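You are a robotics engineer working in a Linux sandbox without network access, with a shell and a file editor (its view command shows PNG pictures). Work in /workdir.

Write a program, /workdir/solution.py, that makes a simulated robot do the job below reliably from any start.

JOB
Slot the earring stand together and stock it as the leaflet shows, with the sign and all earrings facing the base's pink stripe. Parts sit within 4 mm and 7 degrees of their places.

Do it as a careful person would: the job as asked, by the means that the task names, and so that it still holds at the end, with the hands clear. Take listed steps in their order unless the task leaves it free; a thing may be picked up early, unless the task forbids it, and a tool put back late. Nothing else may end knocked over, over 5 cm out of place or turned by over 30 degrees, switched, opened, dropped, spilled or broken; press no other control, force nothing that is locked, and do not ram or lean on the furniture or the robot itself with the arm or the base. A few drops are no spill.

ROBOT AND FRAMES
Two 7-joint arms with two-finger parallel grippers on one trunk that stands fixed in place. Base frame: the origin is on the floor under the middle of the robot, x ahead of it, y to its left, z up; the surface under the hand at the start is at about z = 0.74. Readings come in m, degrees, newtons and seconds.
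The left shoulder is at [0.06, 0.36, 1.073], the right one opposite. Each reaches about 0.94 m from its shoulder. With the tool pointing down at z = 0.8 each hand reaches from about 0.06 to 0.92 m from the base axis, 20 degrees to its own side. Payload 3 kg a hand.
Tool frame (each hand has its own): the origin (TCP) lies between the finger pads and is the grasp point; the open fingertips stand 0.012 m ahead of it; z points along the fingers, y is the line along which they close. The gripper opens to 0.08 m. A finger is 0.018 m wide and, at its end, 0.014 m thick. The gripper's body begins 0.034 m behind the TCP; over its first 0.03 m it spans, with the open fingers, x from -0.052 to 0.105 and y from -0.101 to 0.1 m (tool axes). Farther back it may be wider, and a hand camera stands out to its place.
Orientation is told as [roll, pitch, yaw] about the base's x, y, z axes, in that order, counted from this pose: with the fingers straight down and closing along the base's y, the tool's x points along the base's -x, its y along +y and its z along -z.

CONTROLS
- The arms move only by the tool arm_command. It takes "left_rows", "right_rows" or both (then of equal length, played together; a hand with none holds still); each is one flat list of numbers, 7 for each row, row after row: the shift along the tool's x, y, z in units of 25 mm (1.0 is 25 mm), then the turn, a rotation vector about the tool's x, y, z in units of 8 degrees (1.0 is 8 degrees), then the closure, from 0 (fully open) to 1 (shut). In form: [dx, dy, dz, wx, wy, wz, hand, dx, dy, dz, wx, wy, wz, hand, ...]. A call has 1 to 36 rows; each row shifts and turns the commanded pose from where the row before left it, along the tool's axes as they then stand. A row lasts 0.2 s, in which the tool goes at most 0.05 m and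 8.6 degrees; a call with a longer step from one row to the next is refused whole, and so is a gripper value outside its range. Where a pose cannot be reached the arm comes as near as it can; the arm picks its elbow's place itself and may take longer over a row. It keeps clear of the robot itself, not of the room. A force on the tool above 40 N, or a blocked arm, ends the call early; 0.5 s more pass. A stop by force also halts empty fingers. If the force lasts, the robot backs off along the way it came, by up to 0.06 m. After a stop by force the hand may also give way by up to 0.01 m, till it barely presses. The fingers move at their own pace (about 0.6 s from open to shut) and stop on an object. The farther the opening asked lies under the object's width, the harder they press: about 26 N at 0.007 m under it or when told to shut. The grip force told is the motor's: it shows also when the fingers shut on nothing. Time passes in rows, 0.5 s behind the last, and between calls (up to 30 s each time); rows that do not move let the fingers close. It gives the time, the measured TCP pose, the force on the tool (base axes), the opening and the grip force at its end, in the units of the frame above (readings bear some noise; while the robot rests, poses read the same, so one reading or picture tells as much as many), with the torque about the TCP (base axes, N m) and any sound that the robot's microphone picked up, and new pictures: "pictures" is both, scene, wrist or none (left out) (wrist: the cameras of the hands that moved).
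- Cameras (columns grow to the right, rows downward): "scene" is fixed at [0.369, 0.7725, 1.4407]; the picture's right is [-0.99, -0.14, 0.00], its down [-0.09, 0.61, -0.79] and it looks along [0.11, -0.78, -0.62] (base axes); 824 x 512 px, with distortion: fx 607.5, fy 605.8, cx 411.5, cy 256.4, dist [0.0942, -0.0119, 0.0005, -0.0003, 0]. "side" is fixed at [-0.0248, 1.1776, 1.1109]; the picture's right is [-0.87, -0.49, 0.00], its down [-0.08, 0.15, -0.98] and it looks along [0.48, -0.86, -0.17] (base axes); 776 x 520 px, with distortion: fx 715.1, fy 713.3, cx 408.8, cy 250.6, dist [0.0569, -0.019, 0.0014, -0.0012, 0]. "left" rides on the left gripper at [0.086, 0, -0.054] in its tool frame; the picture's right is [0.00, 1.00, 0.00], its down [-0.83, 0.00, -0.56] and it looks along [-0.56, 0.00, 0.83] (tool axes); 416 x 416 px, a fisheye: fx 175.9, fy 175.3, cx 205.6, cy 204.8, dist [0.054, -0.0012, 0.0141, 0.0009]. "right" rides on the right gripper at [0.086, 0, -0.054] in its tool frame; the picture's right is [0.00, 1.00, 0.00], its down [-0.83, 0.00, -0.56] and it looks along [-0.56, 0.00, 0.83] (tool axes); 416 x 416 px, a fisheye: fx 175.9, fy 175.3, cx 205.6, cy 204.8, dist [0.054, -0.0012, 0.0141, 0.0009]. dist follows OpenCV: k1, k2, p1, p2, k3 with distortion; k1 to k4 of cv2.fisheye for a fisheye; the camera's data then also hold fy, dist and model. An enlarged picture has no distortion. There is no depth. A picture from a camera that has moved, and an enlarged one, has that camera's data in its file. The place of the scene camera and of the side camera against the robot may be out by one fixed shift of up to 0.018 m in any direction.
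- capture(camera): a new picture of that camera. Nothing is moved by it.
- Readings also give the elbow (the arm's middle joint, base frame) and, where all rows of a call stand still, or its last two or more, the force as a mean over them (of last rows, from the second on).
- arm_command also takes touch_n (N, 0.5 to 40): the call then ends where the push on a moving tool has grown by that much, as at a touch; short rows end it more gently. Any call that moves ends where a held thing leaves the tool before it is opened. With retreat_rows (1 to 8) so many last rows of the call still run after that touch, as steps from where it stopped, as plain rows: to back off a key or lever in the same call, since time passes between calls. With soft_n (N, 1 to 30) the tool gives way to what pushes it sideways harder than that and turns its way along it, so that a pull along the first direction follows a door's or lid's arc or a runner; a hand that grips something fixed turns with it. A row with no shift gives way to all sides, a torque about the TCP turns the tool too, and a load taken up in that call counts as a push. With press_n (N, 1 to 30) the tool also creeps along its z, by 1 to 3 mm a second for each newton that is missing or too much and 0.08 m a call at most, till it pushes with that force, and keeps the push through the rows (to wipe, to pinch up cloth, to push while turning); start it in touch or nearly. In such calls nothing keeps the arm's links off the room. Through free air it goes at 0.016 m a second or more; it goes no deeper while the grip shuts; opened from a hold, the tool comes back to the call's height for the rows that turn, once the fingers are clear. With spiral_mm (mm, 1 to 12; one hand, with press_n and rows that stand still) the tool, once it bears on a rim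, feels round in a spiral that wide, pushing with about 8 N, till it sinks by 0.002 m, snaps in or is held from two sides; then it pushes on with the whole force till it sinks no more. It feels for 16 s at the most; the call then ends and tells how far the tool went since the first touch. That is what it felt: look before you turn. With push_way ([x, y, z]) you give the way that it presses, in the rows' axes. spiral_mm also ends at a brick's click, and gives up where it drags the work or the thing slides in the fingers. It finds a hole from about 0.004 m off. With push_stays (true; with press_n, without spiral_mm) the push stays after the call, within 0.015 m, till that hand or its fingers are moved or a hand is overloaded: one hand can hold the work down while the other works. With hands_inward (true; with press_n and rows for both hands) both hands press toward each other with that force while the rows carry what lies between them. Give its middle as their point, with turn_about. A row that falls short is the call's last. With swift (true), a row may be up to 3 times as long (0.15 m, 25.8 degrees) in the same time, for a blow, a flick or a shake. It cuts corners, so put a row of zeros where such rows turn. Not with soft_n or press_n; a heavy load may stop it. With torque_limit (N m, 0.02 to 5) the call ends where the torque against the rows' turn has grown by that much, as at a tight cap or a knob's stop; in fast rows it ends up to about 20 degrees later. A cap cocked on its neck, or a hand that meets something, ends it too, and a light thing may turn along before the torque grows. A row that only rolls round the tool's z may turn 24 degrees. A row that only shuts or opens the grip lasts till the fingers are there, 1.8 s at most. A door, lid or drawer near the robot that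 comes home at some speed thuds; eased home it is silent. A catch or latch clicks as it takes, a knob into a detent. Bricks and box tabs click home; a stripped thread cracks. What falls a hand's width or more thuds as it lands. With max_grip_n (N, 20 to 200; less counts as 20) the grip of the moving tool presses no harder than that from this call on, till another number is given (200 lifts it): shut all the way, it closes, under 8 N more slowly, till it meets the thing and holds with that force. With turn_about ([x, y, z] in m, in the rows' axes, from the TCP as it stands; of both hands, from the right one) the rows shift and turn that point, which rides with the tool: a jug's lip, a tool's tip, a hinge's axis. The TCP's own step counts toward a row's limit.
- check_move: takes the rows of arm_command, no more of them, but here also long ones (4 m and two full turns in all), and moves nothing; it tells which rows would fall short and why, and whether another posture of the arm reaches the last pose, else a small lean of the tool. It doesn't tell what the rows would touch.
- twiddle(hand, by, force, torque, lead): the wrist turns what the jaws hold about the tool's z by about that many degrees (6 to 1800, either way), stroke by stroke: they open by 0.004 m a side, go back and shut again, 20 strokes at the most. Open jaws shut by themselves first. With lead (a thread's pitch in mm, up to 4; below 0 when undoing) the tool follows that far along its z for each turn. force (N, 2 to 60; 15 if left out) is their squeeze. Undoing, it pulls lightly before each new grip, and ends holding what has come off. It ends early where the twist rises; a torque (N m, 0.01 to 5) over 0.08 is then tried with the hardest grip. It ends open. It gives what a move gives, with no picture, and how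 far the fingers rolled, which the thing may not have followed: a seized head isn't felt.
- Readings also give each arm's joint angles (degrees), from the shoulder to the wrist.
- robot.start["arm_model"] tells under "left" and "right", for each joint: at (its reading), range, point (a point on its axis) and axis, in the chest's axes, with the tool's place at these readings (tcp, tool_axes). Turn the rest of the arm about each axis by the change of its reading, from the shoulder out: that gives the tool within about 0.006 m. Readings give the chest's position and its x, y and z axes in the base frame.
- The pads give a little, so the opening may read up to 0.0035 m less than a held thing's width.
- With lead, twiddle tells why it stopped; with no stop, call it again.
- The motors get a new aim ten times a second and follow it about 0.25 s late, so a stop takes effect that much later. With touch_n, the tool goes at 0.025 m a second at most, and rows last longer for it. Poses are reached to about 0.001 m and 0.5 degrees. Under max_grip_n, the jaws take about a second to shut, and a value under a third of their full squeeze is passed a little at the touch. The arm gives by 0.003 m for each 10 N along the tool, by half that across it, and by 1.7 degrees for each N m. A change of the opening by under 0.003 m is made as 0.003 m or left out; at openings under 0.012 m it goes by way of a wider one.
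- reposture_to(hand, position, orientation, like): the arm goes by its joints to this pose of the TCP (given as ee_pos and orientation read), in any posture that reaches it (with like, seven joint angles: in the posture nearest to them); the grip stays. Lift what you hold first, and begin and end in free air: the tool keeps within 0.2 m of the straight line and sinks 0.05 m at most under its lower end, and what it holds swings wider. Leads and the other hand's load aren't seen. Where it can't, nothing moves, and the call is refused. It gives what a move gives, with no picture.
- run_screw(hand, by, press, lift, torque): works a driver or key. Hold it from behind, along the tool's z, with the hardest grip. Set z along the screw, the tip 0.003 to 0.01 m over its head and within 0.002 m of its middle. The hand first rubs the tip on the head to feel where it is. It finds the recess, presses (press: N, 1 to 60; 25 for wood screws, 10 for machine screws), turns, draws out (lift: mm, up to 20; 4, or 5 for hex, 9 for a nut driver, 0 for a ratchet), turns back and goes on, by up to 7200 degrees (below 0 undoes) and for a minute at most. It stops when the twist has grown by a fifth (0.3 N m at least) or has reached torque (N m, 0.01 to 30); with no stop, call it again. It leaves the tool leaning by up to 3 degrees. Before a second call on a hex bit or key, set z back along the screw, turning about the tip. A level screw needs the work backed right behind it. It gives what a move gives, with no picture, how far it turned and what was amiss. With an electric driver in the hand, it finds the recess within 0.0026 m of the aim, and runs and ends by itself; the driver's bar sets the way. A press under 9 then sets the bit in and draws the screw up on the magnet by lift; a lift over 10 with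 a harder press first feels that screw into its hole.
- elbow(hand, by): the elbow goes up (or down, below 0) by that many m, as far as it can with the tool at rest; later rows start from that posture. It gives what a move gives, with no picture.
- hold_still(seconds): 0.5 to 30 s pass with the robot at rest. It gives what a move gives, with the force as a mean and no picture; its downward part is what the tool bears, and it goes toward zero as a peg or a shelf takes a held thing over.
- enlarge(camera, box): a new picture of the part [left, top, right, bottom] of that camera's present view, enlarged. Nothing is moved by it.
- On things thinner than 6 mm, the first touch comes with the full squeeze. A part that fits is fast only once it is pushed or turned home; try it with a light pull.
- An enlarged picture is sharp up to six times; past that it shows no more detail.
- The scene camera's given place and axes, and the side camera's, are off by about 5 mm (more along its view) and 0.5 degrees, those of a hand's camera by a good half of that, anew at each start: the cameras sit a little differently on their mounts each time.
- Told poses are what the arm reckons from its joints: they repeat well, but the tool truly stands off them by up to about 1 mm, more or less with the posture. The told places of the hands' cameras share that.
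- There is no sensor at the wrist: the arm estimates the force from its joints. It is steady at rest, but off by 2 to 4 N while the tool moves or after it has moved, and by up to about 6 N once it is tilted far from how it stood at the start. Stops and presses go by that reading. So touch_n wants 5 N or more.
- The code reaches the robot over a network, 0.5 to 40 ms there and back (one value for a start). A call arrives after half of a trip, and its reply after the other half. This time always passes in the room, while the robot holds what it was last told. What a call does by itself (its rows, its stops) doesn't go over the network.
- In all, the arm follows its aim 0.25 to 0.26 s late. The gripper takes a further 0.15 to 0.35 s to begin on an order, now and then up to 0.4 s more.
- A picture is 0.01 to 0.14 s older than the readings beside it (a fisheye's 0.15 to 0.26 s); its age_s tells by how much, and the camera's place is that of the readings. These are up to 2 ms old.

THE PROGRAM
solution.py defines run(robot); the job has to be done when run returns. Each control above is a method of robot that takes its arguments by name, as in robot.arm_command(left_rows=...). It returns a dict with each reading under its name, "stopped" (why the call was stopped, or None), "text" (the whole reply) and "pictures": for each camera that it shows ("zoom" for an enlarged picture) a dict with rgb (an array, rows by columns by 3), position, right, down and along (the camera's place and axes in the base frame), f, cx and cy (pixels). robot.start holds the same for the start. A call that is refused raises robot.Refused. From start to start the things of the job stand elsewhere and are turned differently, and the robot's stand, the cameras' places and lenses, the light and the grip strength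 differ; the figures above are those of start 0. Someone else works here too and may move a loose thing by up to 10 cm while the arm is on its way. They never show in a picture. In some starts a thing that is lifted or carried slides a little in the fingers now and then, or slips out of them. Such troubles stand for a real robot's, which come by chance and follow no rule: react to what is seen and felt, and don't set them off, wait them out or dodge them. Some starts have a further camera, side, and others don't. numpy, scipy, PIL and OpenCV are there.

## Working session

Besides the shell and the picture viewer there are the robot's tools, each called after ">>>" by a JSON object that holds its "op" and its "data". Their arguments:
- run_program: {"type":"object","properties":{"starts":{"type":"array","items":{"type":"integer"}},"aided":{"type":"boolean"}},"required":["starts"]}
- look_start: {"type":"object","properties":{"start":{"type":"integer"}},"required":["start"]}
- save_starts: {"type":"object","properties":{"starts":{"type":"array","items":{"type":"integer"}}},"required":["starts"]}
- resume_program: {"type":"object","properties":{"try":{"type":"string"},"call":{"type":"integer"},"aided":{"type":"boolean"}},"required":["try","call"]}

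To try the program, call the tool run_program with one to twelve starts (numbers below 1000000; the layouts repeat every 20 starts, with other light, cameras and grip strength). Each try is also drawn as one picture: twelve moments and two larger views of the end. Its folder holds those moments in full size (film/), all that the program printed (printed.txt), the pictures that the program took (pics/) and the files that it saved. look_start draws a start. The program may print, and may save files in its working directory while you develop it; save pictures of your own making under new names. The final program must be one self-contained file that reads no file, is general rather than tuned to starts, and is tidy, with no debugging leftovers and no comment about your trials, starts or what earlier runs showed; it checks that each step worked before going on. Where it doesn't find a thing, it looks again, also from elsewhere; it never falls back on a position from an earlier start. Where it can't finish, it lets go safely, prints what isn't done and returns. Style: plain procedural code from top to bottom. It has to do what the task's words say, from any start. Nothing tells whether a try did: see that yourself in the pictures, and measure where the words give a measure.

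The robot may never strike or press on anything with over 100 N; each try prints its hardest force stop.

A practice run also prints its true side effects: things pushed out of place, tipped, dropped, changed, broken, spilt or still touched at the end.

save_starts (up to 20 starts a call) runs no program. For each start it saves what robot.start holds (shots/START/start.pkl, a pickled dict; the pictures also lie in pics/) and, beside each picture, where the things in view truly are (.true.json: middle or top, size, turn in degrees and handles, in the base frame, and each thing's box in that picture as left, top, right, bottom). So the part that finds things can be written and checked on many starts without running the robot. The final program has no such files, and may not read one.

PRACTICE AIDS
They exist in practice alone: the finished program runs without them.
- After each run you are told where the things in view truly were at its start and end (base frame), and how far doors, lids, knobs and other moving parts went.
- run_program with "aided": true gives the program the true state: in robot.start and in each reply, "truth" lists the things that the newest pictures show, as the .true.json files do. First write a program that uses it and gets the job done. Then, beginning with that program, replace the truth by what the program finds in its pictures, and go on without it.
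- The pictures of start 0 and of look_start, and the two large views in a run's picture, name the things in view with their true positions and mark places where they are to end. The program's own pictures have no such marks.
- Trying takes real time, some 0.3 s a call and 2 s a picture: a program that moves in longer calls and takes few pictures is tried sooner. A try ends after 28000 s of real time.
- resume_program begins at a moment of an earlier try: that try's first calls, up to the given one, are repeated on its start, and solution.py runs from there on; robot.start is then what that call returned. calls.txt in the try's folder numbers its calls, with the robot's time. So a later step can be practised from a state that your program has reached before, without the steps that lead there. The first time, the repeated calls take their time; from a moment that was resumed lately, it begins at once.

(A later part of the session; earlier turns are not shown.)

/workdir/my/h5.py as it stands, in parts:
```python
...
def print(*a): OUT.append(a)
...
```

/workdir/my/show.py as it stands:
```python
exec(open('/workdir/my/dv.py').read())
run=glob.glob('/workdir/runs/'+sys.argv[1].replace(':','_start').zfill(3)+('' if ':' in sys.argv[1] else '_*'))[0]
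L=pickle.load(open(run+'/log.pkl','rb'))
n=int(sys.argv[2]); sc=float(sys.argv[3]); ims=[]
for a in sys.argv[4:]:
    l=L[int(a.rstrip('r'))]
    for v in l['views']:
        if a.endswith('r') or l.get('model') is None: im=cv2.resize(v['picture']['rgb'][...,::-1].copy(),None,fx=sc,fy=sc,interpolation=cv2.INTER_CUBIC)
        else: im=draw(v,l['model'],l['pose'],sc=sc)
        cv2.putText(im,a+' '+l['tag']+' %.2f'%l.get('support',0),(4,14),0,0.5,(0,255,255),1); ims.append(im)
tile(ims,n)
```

```bash
cd /workdir; awk '$1>255 && $1<440' runs/022_start107/track.txt | cut -c1-220 | grep left
```

```text
264.9 left [399.1 342.1 970.2   4.7   1.2 -32.6] [-0.015, 0.3859, 1.3903] [11.4, -28.5, -7.5, 163.3, -11.7, 45.9, -19.6] [273.   7.  46.  22.]
266.2 left [382.4 309.7 890.9   7.8   3.5 -58.5] [0.0521, 0.3711, 1.3988] [15.3, -16.4, -6.0, 168.1, -19.8, 30.5, -31.7] [246.  17.  30.  12.]
267.5 left [366.8 275.8 810.9  10.9   7.9 -84.3] [0.154, 0.3381, 1.385] [14.9, 2.5, -2.1, 165.5, -42.5, 18.0, -30.5] [263.  44.  18.  16.]
269.6 left [446.6 281.9 827.3  10.2   7.7 -84.1] [0.1781, 0.3349, 1.3769] [12.6, 6.9, -1.2, 154.4, -30.7, 22.9, -44.1] [324.  31.  23.   1.]
271.8 left [407.2 282.  798.3   9.5   8.9 -84.2] [0.1889, 0.3318, 1.372] [14.1, 9.2, -3.0, 158.6, -37.8, 18.4, -36.8] [301.  40.  19.  10.]
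273.5 left [407.6 287.2 768.7   9.4   9.5 -84.2] [0.222, 0.3242, 1.3539] [15.5, 15.9, -6.2, 156.2, -44.1, 14.8, -31.6] [318.  50.  16.  18.]
274.8 left [408.2 287.7 769.7   9.5   8.9 -84.7] [0.2211, 0.3251, 1.355] [15.5, 15.7, -6.5, 156.4, -45.0, 14.1, -31.6] [318.  52.  16.  19.]
276.1 left [407.2 287.6 768.7   8.8   9.5 -84.3] [0.2221, 0.3261, 1.355] [14.7, 15.8, -5.5, 156.3, -43.1, 14.7, -32.9] [317.  49.  16.  16.]
277.2 left [407.2 287.6 768.5   8.8   9.5 -84.3] [0.2221, 0.3261, 1.355] [14.7, 15.9, -5.5, 156.3, -43.1, 14.7, -32.8] [317.  49.  16.  16.]
278.4 left [407.6 287.7 786.6   8.8   9.5 -84.3] [0.2021, 0.3319, 1.3661] [13.1, 11.7, -3.3, 157.8, -39.1, 17.2, -36.7] [307.  41.  18.  10.]
283.2 left [392.1 166.9 936.    9.1   9.5 -87.7] [0.069, 0.3419, 1.399] [25.0, -11.7, 8.5, 153.0, -11.1, 46.1, -46.5] [332.  14.  47.   0.]
284.4 left [392.1 166.9 936.    9.1   9.5 -87.6] [0.069, 0.3419, 1.399] [25.0, -11.7, 8.5, 153.0, -11.1, 46.1, -46.5] [332.  14.  47.   0.]
285.5 left [392.4 157.6 980.8   9.1   9.5 -87.6] [0.045, 0.354, 1.399] [26.1, -16.4, 8.8, 149.7, -8.8, 53.9, -47.9] [350.  12.  55.  -0.]
287.1 left [ 378.1  185.5 1011.7    6.6    3.5  -53.7] [-0.0101, 0.3732, 1.3918] [21.6, -26.7, 9.7, 154.1, -2.2, 56.0, -22.5] [326.   7.  56.  27.]
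288.4 left [ 367.1  207.7 1036.     3.4    0.9  -27.1] [-0.0521, 0.379, 1.3791] [17.1, -34.6, 10.5, 156.4, 3.3, 59.3, -3.2] [313.   4.  59.  48.]
289.7 left [ 356.2  230.1 1061.6   -0.1   -0.1    0.1] [-0.092, 0.3738, 1.362] [11.5, -42.1, 11.4, 157.6, 8.5, 64.0, 16.4] [306.  -0.  64.  69.]
301.2 left [ 375.   252.6 1053.6   -0.2    0.1  -37.3] [-0.0661, 0.3979, 1.372] [17.5, -38.4, 1.2, 157.1, 1.0, 61.5, -19.4] [309.  -0.  62.  26.]
302.5 left [ 390.2  270.9 1047.    -0.1    0.2  -67.1] [-0.0469, 0.4139, 1.3768] [22.1, -36.1, -6.9, 156.3, -4.6, 59.9, -48.2] [313.  -0.  60.  -7.]
303.8 left [ 405.7  289.1 1041.1   -0.1    0.2  -97. ] [-0.0291, 0.429, 1.3788] [26.9, -34.1, -14.9, 155.1, -9.7, 58.7, -77.5] [319.  -0.  58. -40.]
307.1 left [ 351.1  265.7 1040.4    0.2   -0.   -67.1] [-0.0861, 0.4259, 1.3569] [22.2, -44.1, -4.1, 162.5, -3.5, 61.4, -46.2] [279.   0.  61.  -4.]
308.4 left [ 295.2  242.7 1040.1    0.2   -0.2  -37.1] [-0.144, 0.4231, 1.3199] [19.7, -55.3, 6.9, 168.1, 6.0, 67.0, -15.8] [246.   0.  67.  35.]
310.8 left [ 287.7  182.2 1040.7   -0.    -0.3   -7.3] [-0.1361, 0.3918, 1.332] [17.6, -50.9, 20.1, 164.4, 17.0, 65.5, 16.2] [265.   0.  63.  76.]
313.0 left [ 280.3  121.7 1041.     0.3    0.2   23. ] [-0.108, 0.3789, 1.352] [19.3, -43.7, 27.1, 158.8, 20.5, 63.4, 53.0] [295.   0.  60. 115.]
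323.6 left [302.7 159.8 985.    2.9   0.5  -4.1] [-0.0311, 0.4271, 1.3802] [38.1, -34.8, 2.4, 165.0, -0.7, 51.9, 36.5] [265.   3.  52.  83.]
324.9 left [324.8 197.6 928.1   5.6   2.3 -30.9] [0.0131, 0.405, 1.3929] [37.3, -25.9, -5.0, 168.1, -10.2, 42.1, 9.8] [247.   7.  42.  53.]
326.2 left [347.2 236.  871.9   7.3   5.5 -57.9] [0.0739, 0.3711, 1.399] [35.2, -13.4, -12.0, 168.2, -20.2, 31.1, -16.6] [245.  15.  31.  25.]
327.6 left [369.1 273.4 815.5   8.2   9.6 -84.8] [0.148, 0.3329, 1.3861] [31.3, 1.9, -16.4, 165.1, -30.9, 20.1, -40.4] [265.  32.  21.   6.]
329.6 left [450.3 279.5 830.8   8.9   9.8 -84.4] [0.175, 0.322, 1.377] [28.8, 7.2, -15.5, 153.0, -22.5, 25.7, -50.6] [333.  27.  27.  -3.]
331.8 left [407.5 280.6 800.8   9.1   9.7 -84.3] [0.1821, 0.317, 1.3729] [30.2, 9.0, -16.9, 158.9, -29.4, 18.4, -42.8] [302.  37.  20.   7.]
333.5 left [408.5 286.9 772.7   8.5   9.8 -84.9] [0.2108, 0.2988, 1.3558] [31.6, 15.6, -19.1, 157.7, -28.0, 12.9, -44.7] [315.  45.  17.  13.]
334.8 left [407.7 286.9 771.7   9.    9.8 -84.9] [0.2109, 0.297, 1.3561] [32.6, 15.9, -20.2, 157.8, -29.4, 12.5, -43.2] [316.  47.  17.  15.]
335.9 left [407.5 286.9 771.7   9.    9.8 -84.9] [0.2109, 0.297, 1.3561] [32.6, 15.9, -20.2, 157.9, -29.5, 12.5, -43.2] [316.  47.  17.  15.]
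337.1 left [407.7 287.2 789.9   9.    9.8 -84.9] [0.1929, 0.3092, 1.367] [32.3, 11.6, -19.9, 158.8, -29.1, 15.8, -44.2] [306.  41.  19.   9.]
340.9 left [369.6   4.3 830.    9.4   9.5 -92. ] [0.1662, 0.2271, 1.352] [52.5, 16.7, -1.9, 136.2, -12.0, 36.9, -31.6] [420.  13.  37.  14.]
343.3 left [368.7   5.1 814.   10.    9.6 -91.9] [0.172, 0.218, 1.345] [52.8, 19.0, -2.2, 136.0, -13.1, 35.0, -30.3] [421.  14.  35.  16.]
344.7 left [369.7   4.2 813.4  10.    9.6 -91.9] [0.1729, 0.2168, 1.3438] [52.7, 19.2, -2.1, 135.8, -13.1, 35.0, -30.3] [422.  14.  35.  16.]
346.0 left [369.    4.7 813.5  10.    9.6 -92.5] [0.1719, 0.218, 1.3449] [52.6, 19.1, -2.0, 136.0, -13.4, 34.9, -30.5] [421.  15.  35.  15.]
347.3 left [369.    5.2 813.6   9.4   9.5 -92. ] [0.1729, 0.2191, 1.3448] [52.2, 19.0, -1.7, 136.1, -12.6, 34.7, -30.9] [420.  14.  35.  15.]
348.6 left [369.6   3.9 814.3  10.    9.6 -92. ] [0.173, 0.2181, 1.345] [52.5, 19.1, -1.9, 135.8, -13.2, 35.1, -30.2] [422.  14.  36.  15.]
350.0 left [368.6   4.7 813.2  10.    9.6 -92. ] [0.173, 0.2181, 1.345] [52.4, 19.1, -1.8, 136.0, -13.3, 34.9, -30.1] [421.  14.  35.  16.]
351.3 left [369.2   4.9 813.5  10.    9.6 -92. ] [0.173, 0.2181, 1.345] [52.3, 19.1, -1.7, 135.9, -13.4, 35.0, -30.1] [421.  14.  35.  16.]
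353.2 left [369.4   4.4 797.5   9.8   9.4 -92. ] [0.1799, 0.2091, 1.337] [52.2, 21.5, -1.8, 135.5, -13.9, 32.9, -29.6] [423.  15.  33.  16.]
354.1 left [369.4   4.4 797.5   9.8   9.4 -92. ] [0.1799, 0.2091, 1.337] [52.2, 21.5, -1.8, 135.5, -13.9, 32.9, -29.6] [423.  15.  33.  16.]
356.1 left [329.7   7.4 847.4   9.9   9.4 -92. ] [0.1431, 0.2459, 1.3671] [53.3, 11.0, 0.9, 141.4, -12.7, 37.9, -27.5] [393.  12.  38.  17.]
363.2 left [421.1 282.6 813.9   9.5   8.4 -84.4] [0.174, 0.3202, 1.376] [32.5, 7.4, -19.8, 158.1, -27.5, 19.4, -45.7] [307.  34.  21.   4.]
365.2 left [503.1 284.9 831.3   8.8   8.9 -84.5] [0.2021, 0.3111, 1.3629] [27.7, 12.9, -16.1, 144.6, -16.7, 27.0, -57.8] [379.  24.  28.  -7.]
367.7 left [461.3 287.2 797.9   9.5   9.4 -84.5] [0.2069, 0.3, 1.358] [32.3, 14.9, -20.0, 151.0, -20.7, 19.4, -52.3] [348.  34.  22.   2.]
369.4 left [462.8 293.4 768.6   9.    9.5 -84.6] [0.2329, 0.29, 1.3412] [30.1, 20.7, -18.5, 149.7, -19.4, 14.9, -53.5] [359.  40.  19.   6.]
370.7 left [462.  292.  769.7   8.8   9.9 -84.1] [0.2319, 0.2901, 1.342] [30.3, 20.4, -18.4, 149.5, -19.2, 15.8, -53.0] [359.  38.  20.   6.]
372.1 left [462.5 293.2 768.8   8.9   9.9 -84.5] [0.233, 0.2899, 1.3411] [30.1, 20.6, -18.4, 149.5, -19.4, 15.5, -53.3] [360.  39.  19.   6.]
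373.2 left [462.6 293.1 768.8   8.9   9.9 -84.5] [0.233, 0.2899, 1.3411] [30.1, 20.6, -18.4, 149.5, -19.4, 15.5, -53.3] [360.  39.  19.   6.]
374.3 left [462.6 293.4 786.8   8.9   9.9 -84.5] [0.218, 0.299, 1.352] [30.3, 17.1, -18.8, 150.3, -19.9, 18.3, -53.6] [353.  35.  21.   2.]
378.1 left [414.8   3.5 862.2   9.3   9.5 -91.8] [0.1711, 0.2359, 1.3539] [49.3, 16.0, -2.3, 130.5, -11.2, 42.7, -36.3] [448.  12.  43.   9.]
380.6 left [414.2   2.5 845.5   9.9   9.5 -91.7] [0.178, 0.227, 1.347] [49.5, 18.3, -2.4, 130.3, -12.1, 40.9, -35.0] [449.  13.  41.  11.]
381.9 left [413.3   3.1 845.7  10.    9.6 -92.2] [0.1768, 0.228, 1.348] [49.5, 18.1, -2.3, 130.6, -12.3, 40.8, -35.3] [448.  13.  41.  10.]
383.9 left [413.2   3.  829.9   9.8   9.5 -92.2] [0.1839, 0.2207, 1.3412] [49.3, 20.2, -2.2, 130.4, -12.6, 38.7, -34.9] [448.  14.  39.  11.]
384.8 left [413.2   2.7 828.8   9.8   9.5 -92.2] [0.1849, 0.2201, 1.3399] [49.3, 20.4, -2.2, 130.4, -12.7, 38.6, -34.9] [449.  14.  39.  11.]
386.7 left [373.3   5.  879.7   9.9   9.4 -92.2] [0.1471, 0.2551, 1.37] [50.5, 10.1, 0.1, 136.0, -11.9, 43.6, -32.8] [421.  12.  44.  12.]
391.0 left [ 350.9   50.2  861.8   10.7   12.4 -127.7] [0.1352, 0.275, 1.379] [47.2, 5.8, 1.9, 146.3, -18.7, 36.8, -63.4] [367.  18.  37. -19.]
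392.5 left [ 328.7   95.8  846.2   12.3   17.  -162.9] [0.1239, 0.2931, 1.3861] [44.5, 1.9, 2.0, 156.0, -28.6, 30.0, -91.7] [315.  29.  30. -47.]
394.1 left [307.5 141.  828.9 -10.2 -21.3 158.8] [0.12, 0.3061, 1.3891] [41.7, -0.3, 0.6, 163.7, -42.9, 24.7, -116.9] [273.  44.  25. -71.]
395.6 left [285.4 187.2 812.3  -6.  -22.6 123.5] [0.1223, 0.315, 1.3911] [38.0, -1.2, -1.9, 169.5, -64.4, 21.1, -136.6] [242.  67.  21. -89.]
397.1 left [262.6 232.2 796.   -0.9 -23.9  88. ] [0.1312, 0.3199, 1.3892] [34.2, -0.2, -4.4, 173.1, -89.5, 20.5, -152.9] [ 224.   93.   20. -104.]
399.2 left [339.6 229.8 816.3  -1.1 -23.6  88.2] [0.1379, 0.3269, 1.3881] [30.1, 0.4, -7.7, 166.3, -79.3, 19.4, -171.2] [ 264.   84.   19. -121.]
401.3 left [299.4 234.7 791.2  -6.6 -28.6  88. ] [0.1512, 0.31, 1.3831] [32.8, 3.9, -4.7, 168.2, -104.5, 23.2, -139.3] [251. 107.  23. -91.]
403.6 left [310.9 242.1 765.2  -6.3 -28.6  88.1] [0.1851, 0.2841, 1.365] [36.9, 12.1, -10.2, 163.5, -113.7, 22.4, -130.1] [275. 115.  24. -84.]
404.7 left [310.8 242.1 765.3  -6.3 -28.6  88.1] [0.1851, 0.2841, 1.365] [36.9, 12.1, -10.2, 163.5, -113.7, 22.4, -130.2] [275. 115.  24. -84.]
405.8 left [310.8 242.1 783.4  -6.3 -28.6  88.1] [0.1639, 0.3021, 1.3771] [36.9, 7.0, -11.2, 166.0, -108.6, 22.1, -137.0] [263. 111.  23. -89.]
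409.6 left [311.5 242.  958.4  -6.  -29.   88. ] [-0.0329, 0.2119, 1.349] [147.5, 36.1, -114.7, 152.3, -164.4, -33.0, -71.0] [ 178.   40.   43. -161.]
411.1 left [314.3 238.4 957.8  -7.4 -27.9  91.2] [-0.0291, 0.2121, 1.35] [146.7, 35.7, -114.9, 151.8, -162.8, -32.9, -70.0] [ 181.   39.   41. -159.]
412.7 left [318.1 234.2 956.6  -8.4 -27.3  94.9] [-0.0219, 0.212, 1.352] [145.6, 34.3, -113.5, 150.8, -163.7, -32.7, -64.9] [ 186.   39.   40. -155.]
414.2 left [319.8 231.9 955.3  -8.6 -26.9  96.6] [-0.019, 0.21, 1.352] [144.4, 34.2, -112.6, 150.3, -162.8, -32.9, -64.1] [ 189.   39.   40. -153.]
415.8 left [321.5 230.5 954.9  -8.9 -26.7  98.2] [-0.0151, 0.211, 1.3542] [144.0, 33.3, -112.0, 149.7, -163.8, -32.9, -61.3] [ 191.   39.   39. -151.]
417.3 left [322.3 228.3 953.9  -9.1 -27.   99.8] [-0.0141, 0.2072, 1.3518] [142.9, 33.8, -110.8, 149.4, -162.9, -33.0, -60.3] [ 194.   39.   39. -149.]
419.0 left [322.8 229.6 955.3 -10.3 -26.3 103.2] [-0.0129, 0.2118, 1.3551] [143.9, 32.9, -112.1, 149.5, -163.9, -32.7, -56.3] [ 192.   39.   39. -147.]
420.5 left [323.9 230.  955.9 -11.7 -25.8 107.1] [-0.0118, 0.2141, 1.356] [144.0, 32.7, -112.8, 149.6, -163.5, -32.6, -53.2] [ 192.   38.   38. -143.]
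422.1 left [324.9 231.5 956.3 -12.5 -25.7 111.1] [-0.011, 0.214, 1.3559] [143.7, 32.7, -112.9, 149.5, -163.4, -32.8, -49.6] [ 192.   38.   39. -140.]
423.6 left [325.3 231.4 956.9 -13.1 -25.4 113. ] [-0.0109, 0.213, 1.3561] [143.5, 33.0, -113.2, 149.5, -162.6, -32.8, -48.9] [ 192.   38.   38. -138.]
425.1 left [325.5 231.4 957.2 -13.8 -25.  115. ] [-0.01, 0.2151, 1.3569] [143.8, 32.5, -113.5, 149.5, -163.2, -32.7, -46.4] [ 192.   38.   38. -136.]
426.7 left [325.9 232.1 957.5 -14.  -25.3 116.5] [-0.011, 0.2121, 1.3561] [143.3, 33.1, -113.3, 149.5, -162.5, -32.9, -45.6] [ 192.   38.   38. -135.]
428.9 left [330.6 232.6 978.1 -11.8 -23.1  90.1] [-0.0161, 0.245, 1.369] [152.7, 30.6, -125.3, 149.9, -164.9, -32.6, -73.1] [ 187.   33.   37. -168.]
430.5 left [330.8 232.5 981.7 -11.7 -22.5  86.2] [-0.0161, 0.252, 1.371] [154.6, 30.3, -127.8, 150.0, -164.9, -32.7, -77.7] [ 186.   32.   37. -173.]
432.1 left [332.8 234.  982.6 -12.6 -21.8  90.1] [-0.015, 0.2501, 1.371] [153.6, 30.4, -128.2, 149.9, -163.4, -32.9, -76.3] [ 187.   31.   36. -171.]
433.6 left [334.1 235.4 983.5 -13.8 -21.5  94. ] [-0.0141, 0.2521, 1.3718] [153.7, 30.3, -129.0, 149.9, -163.4, -32.8, -72.9] [ 186.   31.   36. -167.]
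435.2 left [335.8 237.  983.1 -14.6 -21.2  97.6] [-0.0129, 0.2521, 1.373] [153.4, 30.1, -129.1, 149.9, -163.4, -32.6, -69.7] [ 186.   31.   36. -164.]
436.7 left [337.3 238.8 984.  -15.3 -21.2 101.4] [-0.011, 0.2519, 1.3731] [153.3, 29.8, -129.0, 149.7, -164.2, -32.7, -65.2] [ 187.   31.   36. -160.]
438.3 left [339.  240.4 984.  -16.3 -20.7 105.5] [-0.0111, 0.25, 1.3721] [152.0, 30.2, -129.1, 149.7, -162.6, -32.8, -63.6] [ 187.   31.   35. -157.]
439.8 left [340.1 242.8 984.7 -16.7 -20.8 109.5] [-0.009, 0.2499, 1.3732] [151.7, 29.9, -128.6, 149.4, -163.8, -32.9, -58.4] [ 189.   31.   36. -153.]
```

View /workdir/runs/022_start107/film.png

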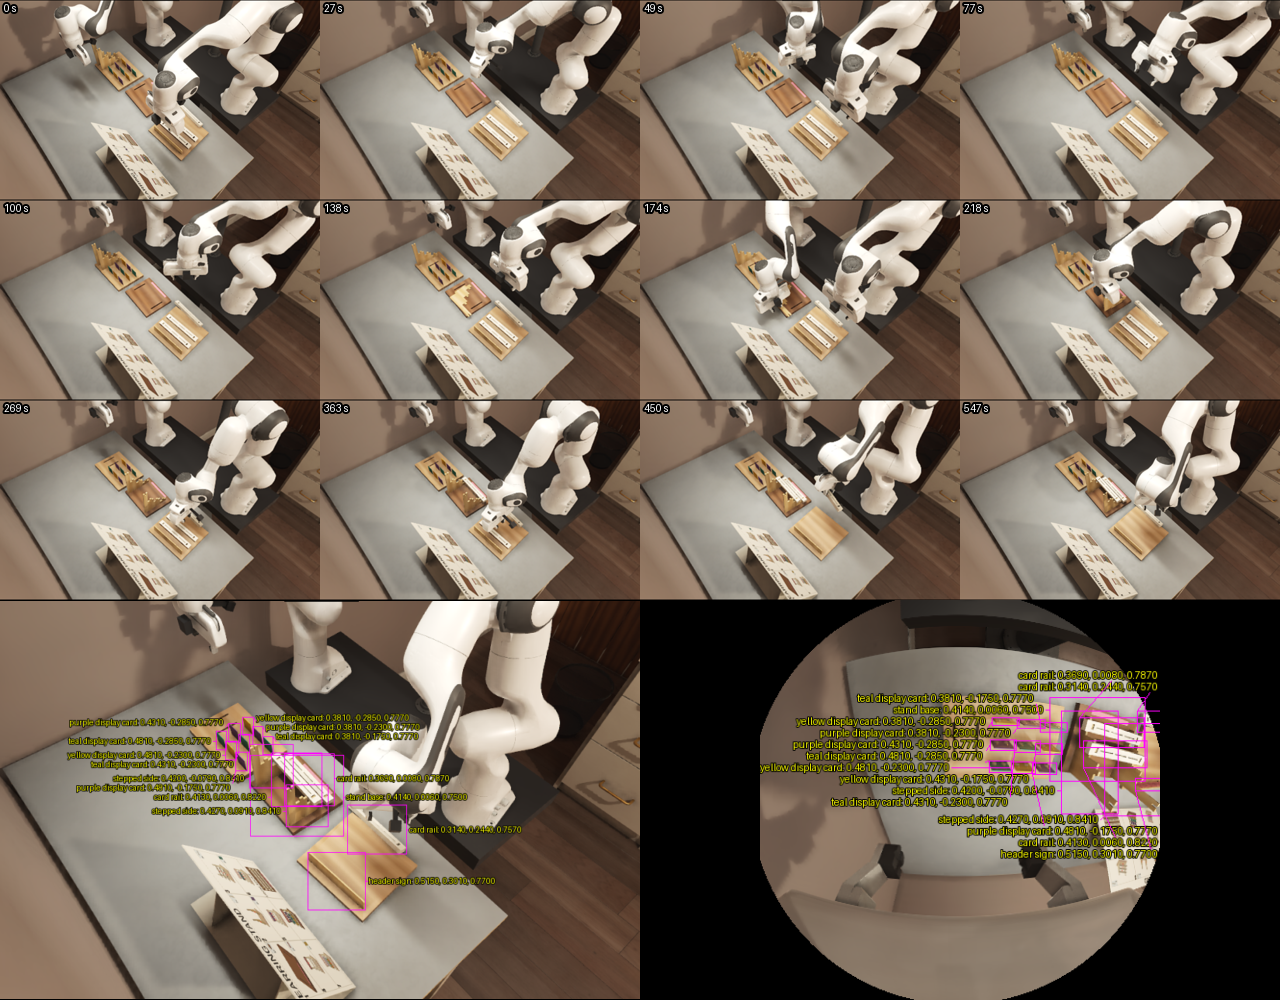

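```bash
cd /workdir; cat my/p1.py; cat my/dv.py; for s in 103 111 118; do echo == $s; grep -nE "PLAN|TROUBLE|INJECT|SHORT|STOP|hunt|Stopped|again" runs/022_start$s/debug.txt | cut -c1-200; done
```

```text
exec(open('my/dv.py').read()); exec(open('my/dev.py').read())
import json
from multiprocessing import Pool
OUT=[]
def print(*a): OUT.append(a)
def setup(s):
    st=pickle.load(open(f'shots/{s}/start.pkl','rb'))
    truth={}
    for f in glob.glob(f'shots/{s}/pics/*.true.json'):
        for t in json.load(open(f))['things']: truth[(t['name'],tuple(t['centre']))]=t
    th=from_truth(list(truth.values()))
    state.update({'readings':dict(st),'held':{'left':None,'right':None}}); state.setdefault('grasps',{})
    base=[t for t in th if t['kind']=='base'][0]; sign=[t for t in th if t['kind']=='sign'][0]
    cards=[t for t in th if t['kind']=='card']; c=np.mean([t['pose'][:3,3] for t in cards],0)
    state['things']=[base,{**make('card tray',CARD_TRAY),'pose':frame(c[0],c[1],758,rz=yaw_of(cards[0]['pose']))},{**make('sign tray',SIGN_TRAY),'pose':sign['pose']}]+[t for t in th if t is not base]
    return base
def one(s):
    base=setup(s); line='%d:'%s; t0=time.time()
    for name,kind,colour,places in leaflet_steps():
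        try:
            thing,place,first,pose,last=plan([p for p in unused(kind) if p['colour']==colour],places)
            g=six(first[1]['pose']@DOWN); ln=lean_of(first[1]['pose']@DOWN)
            line+=' %s%.0f'%(first[0][0].upper(),OUT[-1][3])+('' if kind=='card' else '(x%d l%d)'%(g[0],round(ln)))+('H' if pose is not None else '')
        except Trouble as e:
            line+=' NONE'; thing,place=unused(kind)[0],places[0]
        thing.update({'on':base,'place':place,'pose':base['pose']@place})
    return line+' t%.0f'%(time.time()-t0)
if __name__=='__main__' and len(sys.argv)>1 and sys.argv[0].endswith('p1.py'):
    with Pool(2) as p:
        for l in p.map(one,list(map(int,sys.argv[1:])),1): say(l)
import sys,pickle,time,glob,os
src=''.join(open(f).read() for f in sorted(glob.glob('/workdir/src/*.py')))
exec(compile(src,'sol','exec'))
np.set_printoptions(precision=2,suppress=True,linewidth=180)
def told(p):
    T=np.eye(4); T[:3,:3]=Rotation.from_matrix(np.c_[p['right'],p['down'],p['along']]).as_matrix(); T[:3,3]=np.array(p['position'])*1000; return T
def draw(view,model,pose,solids=(),marks=None,sc=2):
    im=cv2.resize(view['picture']['rgb'][...,::-1].copy(),None,fx=sc,fy=sc,interpolation=cv2.INTER_CUBIC)
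    e=edge_evidence(view,model,pose,pose,np.ones(6)*0.01,list(solids))
    if e is not None:
        _,w=matches(e,np.zeros((1,6)),1.5)
        for s,k in zip(e['spots'],w[0]):
            cv2.circle(im,tuple(np.round(((s+0.5)*sc-0.5)*16).astype(int).tolist()),20,(0,255,0) if k>0.3 else (255,0,255),-1,cv2.LINE_AA,4)
    return im
def tile(ims,n,path='/workdir/my/a.png'):
    H=max(i.shape[0] for i in ims); W=max(i.shape[1] for i in ims); rows=(len(ims)+n-1)//n
    m=np.zeros((H*rows,W*n,3),np.uint8)
    for k,i in enumerate(ims): m[k//n*H:k//n*H+i.shape[0],k%n*W:k%n*W+i.shape[1]]=i
    cv2.imwrite(path,m)
== 103
1:DROPPLAN {0: 7, 2: 10, 5: 15}
27:  15 hunt rail lean 0 0.93 [318.42 224.09 769.04  95.33]
29:  16 hunt rail lean 5 0.93 [373.38 229.21 768.62 -84.62]
31:  17 hunt rail lean 3 0.92 [428.25 234.34 768.54 -84.65]
32:PLAN right side 2.71 [  0.    72.   152.   -18.82  18.82  88.56] 6 100.8 
37:INJECT side 0 [ 497.44 -317.76 1016.07    0.38   18.66  -14.73]
38:STOP right the held thing left the tool [ 497.44 -317.76 1016.07    0.38   18.66  -14.73] 132.9 0.0
39:TROUBLE the side slipped out of the fingers
52:  25 hunt side lean 89 0.83 [ 554.39 -376.1   823.96 -156.1 ]
53:PLAN right side -24.75 [  1.66 -53.83  16.    89.64   9.42   9.42] 32 162.1 ('HANDOVER', array([  0.,  72., 152.,   0.,  -0.,  90.]))
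65:PLAN right side 4.23 [  0.    72.   152.   -18.82  18.82  88.56] 6 225.4 
75:PLAN left rail 0.74 [ -1.66   0.     0.33 -18.82  -0.   179.01] 26 256.1 
77:TROUBLE the rail is not where it was
93:  44 hunt rail lean 1 0.9 [342.13 204.81 768.53  93.04]
94:PLAN left rail 1.26 [ 2.18  0.    2.77  0.   12.    0.  ] 26 313.9 
97:INJECT rail 2 [416.02 158.29 865.1    4.97   7.48 -52.68]
98:STOP left the held thing left the tool [416.02 158.29 865.1    4.97   7.48 -52.68] 342.7 0.0
99:TROUBLE the rail slipped out of the fingers
108:  52 hunt rail lean 4 0.83 [419.8  160.21 781.14 -53.8 ]
109:PLAN left rail -39.48 [ 0.   0.   0.5  0.  -0.   0. ] 26 373.0 
119:PLAN left rail 22.74 [-104.29    0.      0.86  -73.21   -0.    164.44] 26 410.0 ('HANDOVER', array([  1.66,   0.  ,   0.33,  18.82,   0.  , 179.01]))
121:STOP left stopped in row 7 (left hand): the force on the tool changed by as much as was asked; the c [363.58 335.03 770.96 -41.43  34.45  88.08] 431.7 35.0
134:PLAN left rail 0.82 [ -1.66   0.     0.33 -18.82  -0.   179.01] 26 480.9 
144:PLAN left sign 0.5 [ 0.  0. 44.  0. -0.  0.] 4 520.8 
147:INJECT sign 5 [ 417.27   19.76 1016.04    0.3    -0.07 -151.9 ]
148:STOP left the held thing left the tool [ 417.27   19.76 1016.04    0.3    -0.07 -151.9 ] 541.9 0.0
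149:TROUBLE the sign slipped out of the fingers
156:  74 hunt sign lean 58 0.78 [409.91 110.25 747.03 179.96]
157:TROUBLE the sign cannot be reached
163:TROUBLE the sign cannot be reached
169:TROUBLE the sign cannot be reached
175:TROUBLE the sign cannot be reached
181:TROUBLE the sign cannot be reached
183:Stopped, because the sign cannot be reached. Not done: the sign.
== 111
1:DROPPLAN {1: 6, 3: 5, 5: 15}
25:  15 hunt rail lean 0 0.76 [458.64 330.59 770.25 -87.57]
27:  16 hunt rail lean 1 0.78 [502.29 368.35 769.55 -91.08]
29:  17 hunt rail lean 12 0.84 [ 360.47  375.42  765.55 -113.31]
30:PLAN right side 0.51 [  0.  72. 152.   0.  -0.  90.] 6 98.6 
41:PLAN right side 0.57 [  0.  72. 152.   0.  -0.  90.] 6 149.0 
44:INJECT side 1 [ 563.2  -239.79 1047.18   -0.18   -0.13   18.8 ]
45:STOP right the held thing left the tool [ 563.2  -239.79 1047.18   -0.18   -0.13   18.8 ] 169.9 0.0
46:TROUBLE the side slipped out of the fingers
55:  30 hunt side lean 0 0.82 [ 512.76 -285.18  758.23  -93.8 ]
56:PLAN right side -39.43 [  0.  72. 152.   0.  -0.  90.] 6 195.0 
60:TROUBLE the side slipped out of the fingers
69:  38 hunt side lean 89 0.76 [ 568.22 -348.08  761.65  -74.28]
70:TROUBLE the side cannot be reached
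78:TROUBLE the side cannot be reached
86:TROUBLE the side cannot be reached
94:TROUBLE the side cannot be reached
96:Stopped, because the side cannot be reached. Not done: a side, a rail, a rail, a rail, the sign.
== 118
1:DROPPLAN {1: 7, 4: 14, 5: 5}
30:  15 hunt rail lean 2 0.9 [354.02 201.73 768.16 -96.64]
32:  16 hunt rail lean 5 0.89 [409.2  195.38 768.16 -96.53]
34:  17 hunt rail lean 3 0.87 [463.57 189.   768.04 -96.66]
35:PLAN right side 0.49 [  0.  72. 152.   0.  -0.  90.] 6 102.9 
51:PLAN right side 0.45 [  0.  72. 152.   0.  -0.  90.] 6 152.3 
54:INJECT side 1 [ 477.93 -306.88 1001.53   -0.08   -0.4     6.  ]
55:STOP right the held thing left the tool [ 477.93 -306.88 1001.53   -0.08   -0.4     6.  ] 168.7 0.0
56:TROUBLE the side slipped out of the fingers
68:  30 hunt side lean 46 0.82 [ 451.14 -453.18  767.63  -70.66]
69:PLAN right side -36.78 [  0.  72. 152.   0.  -0.  90.] 6 193.7 
83:PLAN left rail 1.22 [ 2.18  0.    2.77  0.   12.    0.  ] 26 236.6 
94:PLAN left rail 1.34 [ 2.18  0.    2.77  0.   12.    0.  ] 26 272.2 
104:PLAN left rail 1.31 [ 2.18  0.    2.77  0.   12.    0.  ] 26 300.1 
107:INJECT rail 4 [409.5  -99.   943.42   9.17   9.44 -87.95]
108:STOP left the held thing left the tool [409.5  -99.   943.42   9.17   9.44 -87.95] 320.8 0.0
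109:TROUBLE the rail slipped out of the fingers
121:  53 hunt rail lean 88 0.26 [476.4  182.03 766.48 -82.72]
127:  54 hunt rail lean 92 0.31 [478.46 179.01 763.99 113.34]
133:  55 hunt rail lean 112 0.48 [471.44 176.55 761.62  56.9 ]
134:TROUBLE a part was not found
148:  62 hunt rail lean 93 0.31 [478.56 179.53 764.33  90.03]
153:  63 hunt rail lean 89 0.3 [478.16 184.22 762.49 -24.94]
160:  64 hunt rail lean 1 0.45 [465.64 183.83 772.8  -98.05]
161:TROUBLE a part was not found
174:  71 hunt rail lean 93 0.32 [478.47 179.07 763.23 107.32]
179:  72 hunt rail lean 91 0.27 [478.46 180.44 763.99  73.55]
185:  73 hunt rail lean 85 0.45 [230.75 112.02 740.21  85.99]
186:TROUBLE a part was not found
201:  80 hunt rail lean 3 0.3 [464.87 186.22 771.81 -97.47]
207:  81 hunt rail lean 102 0.49 [304.11 -92.   764.26  74.27]
213:  82 hunt rail lean 88 0.33 [ 395.15  -94.44  849.71 -137.44]
214:TROUBLE a part was not found
225:  89 hunt rail lean 94 0.25 [480.06 183.69 765.23  81.05]
230:  90 hunt rail lean 91 0.56 [463.19 189.85 740.38 129.96]
236:  91 hunt rail lean 109 0.5 [469.35 170.13 762.02  78.06]
237:TROUBLE a part was not found
239:Stopped, because a part was not found. Not done: a rail, the sign.
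```

```bash
cd /workdir; sed -n 44,70p runs/022_start111/debug.txt | cut -c1-220; cat > my/tr.py <<'E'
import sys,pickle,glob
run=glob.glob('/workdir/runs/'+sys.argv[1].replace(':','_start'))[0]
L=pickle.load(open(run+'/log.pkl','rb'))
for i in sys.argv[3:]:
    l=L[int(i)]
    print(i,l['tag'],l['time'],[(t['name'][:9],[round(c*1000) for c in t['centre']],t['yaw'],t['tilt']) for t in l['truth'] if any(k in t['name'] for k in sys.argv[2].split(','))])
E
python3 my/tr.py 022:111 side 30 31 38; python3 my/tr.py 022:103 rail,sign 17 25 37 44 52 74; python3 my/show.py 022:111 3 1 30 31 38
```

```text
INJECT side 1 [ 563.2  -239.79 1047.18   -0.18   -0.13   18.8 ]
STOP right the held thing left the tool [ 563.2  -239.79 1047.18   -0.18   -0.13   18.8 ] 169.9 0.0
TROUBLE the side slipped out of the fingers
SAVE trouble24 169.9
  24 recognise 0.68 [487.12  57.66 760.83  95.76]
  25 refine 0.66 [-0.17  0.84  1.11 -0.17  0.02  0.28]
  26 recognise 0.57 [ 521.86 -178.79  758.3   -93.93]
  27 refine 0.57 [-0.03  0.01  0.97 -0.1  -0.38  0.04]
  28 recognise 0.8 [568.72 335.1  744.41 -87.58]
  29 refine 0.77 [-0.15 -0.08  0.44  0.11 -0.09  0.07]
  merits [(0.82, 681, 251)]
  30 hunt side lean 0 0.82 [ 512.76 -285.18  758.23  -93.8 ]
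PLAN right side -39.43 [  0.  72. 152.   0.  -0.  90.] 6 195.0 
  31 take 0.73 [ 0.19  0.3  -0.99 -0.01 -0.1  -0.1 ]
   settle 4 [-0.1  -0.19  0.14 -0.1   0.06  0.  ] [ 0.08 -0.2  -0.14] [14.4, 10.8, -6.7, 131.4, 2.0, 37.8, 10.1] [0.1, -1.2, 0.4]
gap 6.0 [-0.1  -0.19  0.14 -0.1   0.06  0.  ] [0.1, -1.3, 0.3]
TROUBLE the side slipped out of the fingers
SAVE trouble32 215.4
  32 recognise 0.71 [486.95  57.6  761.07  95.78]
  33 refine 0.66 [-0.17  0.79  1.51 -0.15  0.02  0.26]
  34 recognise 0.49 [ 521.58 -178.34  759.01  -93.86]
  35 refine 0.5 [ 0.18  0.14  1.33 -0.24 -0.38  0.01]
  36 recognise 0.8 [568.58 334.73 744.54 -87.61]
  37 refine 0.81 [-0.22 -0.17  0.73  0.07 -0.17  0.07]
  merits [(0.76, 508, 151)]
  38 hunt side lean 89 0.76 [ 568.22 -348.08  761.65  -74.28]
TROUBLE the side cannot be reached
30 hunt side lean 0 195.0 [('stepped s', [521, -286, 840], -94.0, 0), ('stepped s', [486, -28, 842], 96.0, 0)]
31 take 204.4 [('stepped s', [521, -286, 840], -94.0, 0), ('stepped s', [486, -28, 842], 96.0, 0)]
38 hunt side lean 89 239.0 [('stepped s', [554, -267, 761], -22.0, 90), ('stepped s', [486, -28, 842], 96.0, 0)]
17 hunt rail lean 3 100.8 [('card rail', [318, 225, 761], -85.0, 0), ('card rail', [373, 230, 761], -85.0, 0), ('card rail', [428, 235, 761], -85.0, 0), ('header si', [482, 241, 770], -85.0, 0)]
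25 hunt side lean 89 162.1 [('card rail', [318, 225, 761], -85.0, 0), ('card rail', [373, 230, 761], -85.0, 0), ('card rail', [428, 235, 761], -85.0, 0), ('header si', [482, 241, 770], -85.0, 0)]
37 take 273.5 [('card rail', [342, 206, 761], -87.0, 0), ('card rail', [373, 230, 761], -85.0, 0), ('card rail', [428, 235, 761], -85.0, 0), ('header si', [482, 241, 770], -85.0, 0)]
44 hunt rail lean 1 313.9 [('card rail', [342, 206, 761], -87.0, 0), ('card rail', [373, 230, 761], -85.0, 0), ('card rail', [428, 235, 761], -85.0, 0), ('header si', [482, 241, 770], -85.0, 0)]
52 hunt rail lean 4 373.0 [('card rail', [342, 206, 761], -87.0, 0), ('card rail', [373, 230, 761], -85.0, 0), ('card rail', [418, 161, 774], -54.0, 6), ('header si', [482, 241, 770], -85.0, 0)]
74 hunt sign lean 58 574.7 [('card rail', [390, -46, 857], 178.0, 0), ('card rail', [390, -4, 822], -2.0, 0), ('card rail', [393, 40, 787], 178.0, 0), ('header si', [412, 89, 761], -175.0, 58)]
```

View /workdir/my/a.png

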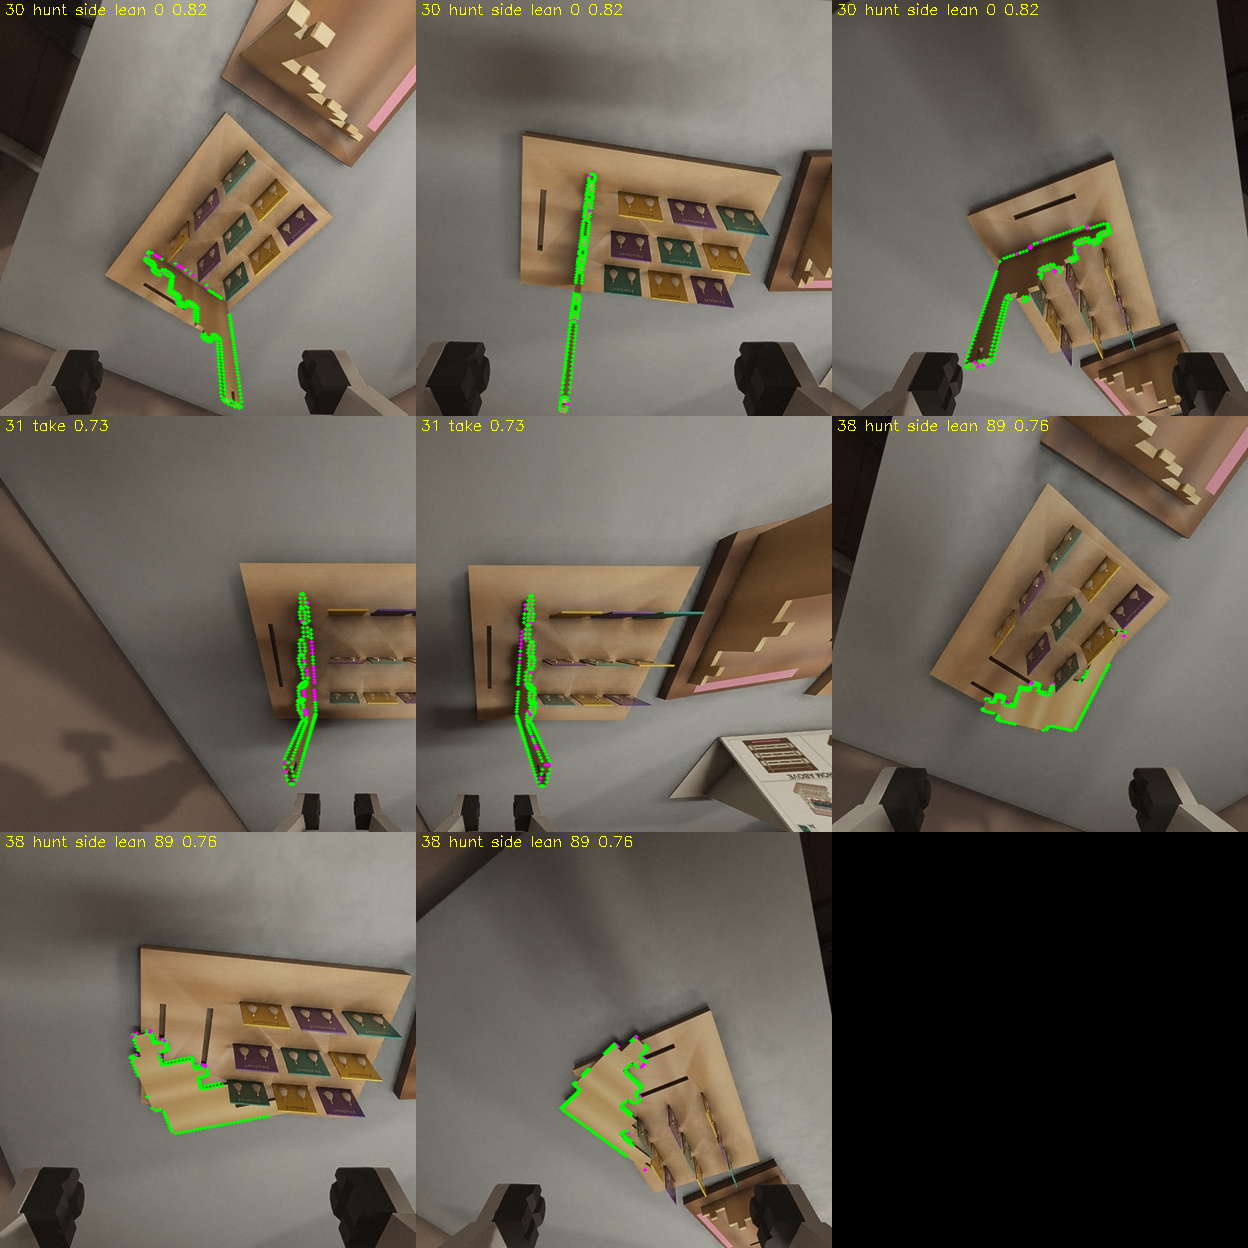

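```bash
cd /workdir; python3 my/show.py 022:103 3 1 74; cp my/a.png my/b.png; python3 my/show.py 022:118 3 1 53r 54r;  python3 my/tr.py 022:118 rail,base 53; python3 - <<'E'
import cv2,numpy as np
a=cv2.imread('/workdir/my/a.png');b=cv2.imread('/workdir/my/b.png');cv2.imwrite('/workdir/my/a.png',np.r_[b,a])
E
pip list 2>/dev/null | grep -iE "mujoco|bullet|numba|torch"
```

```text
53 hunt rail lean 88 350.9 [('stand bas', [367, -98, 750], -88.0, 0), ('card rail', [321, -99, 788], -88.0, 0), ('card rail', [365, -98, 823], -88.0, 0), ('card rail', [396, -77, 822], -77.0, 132)]
```

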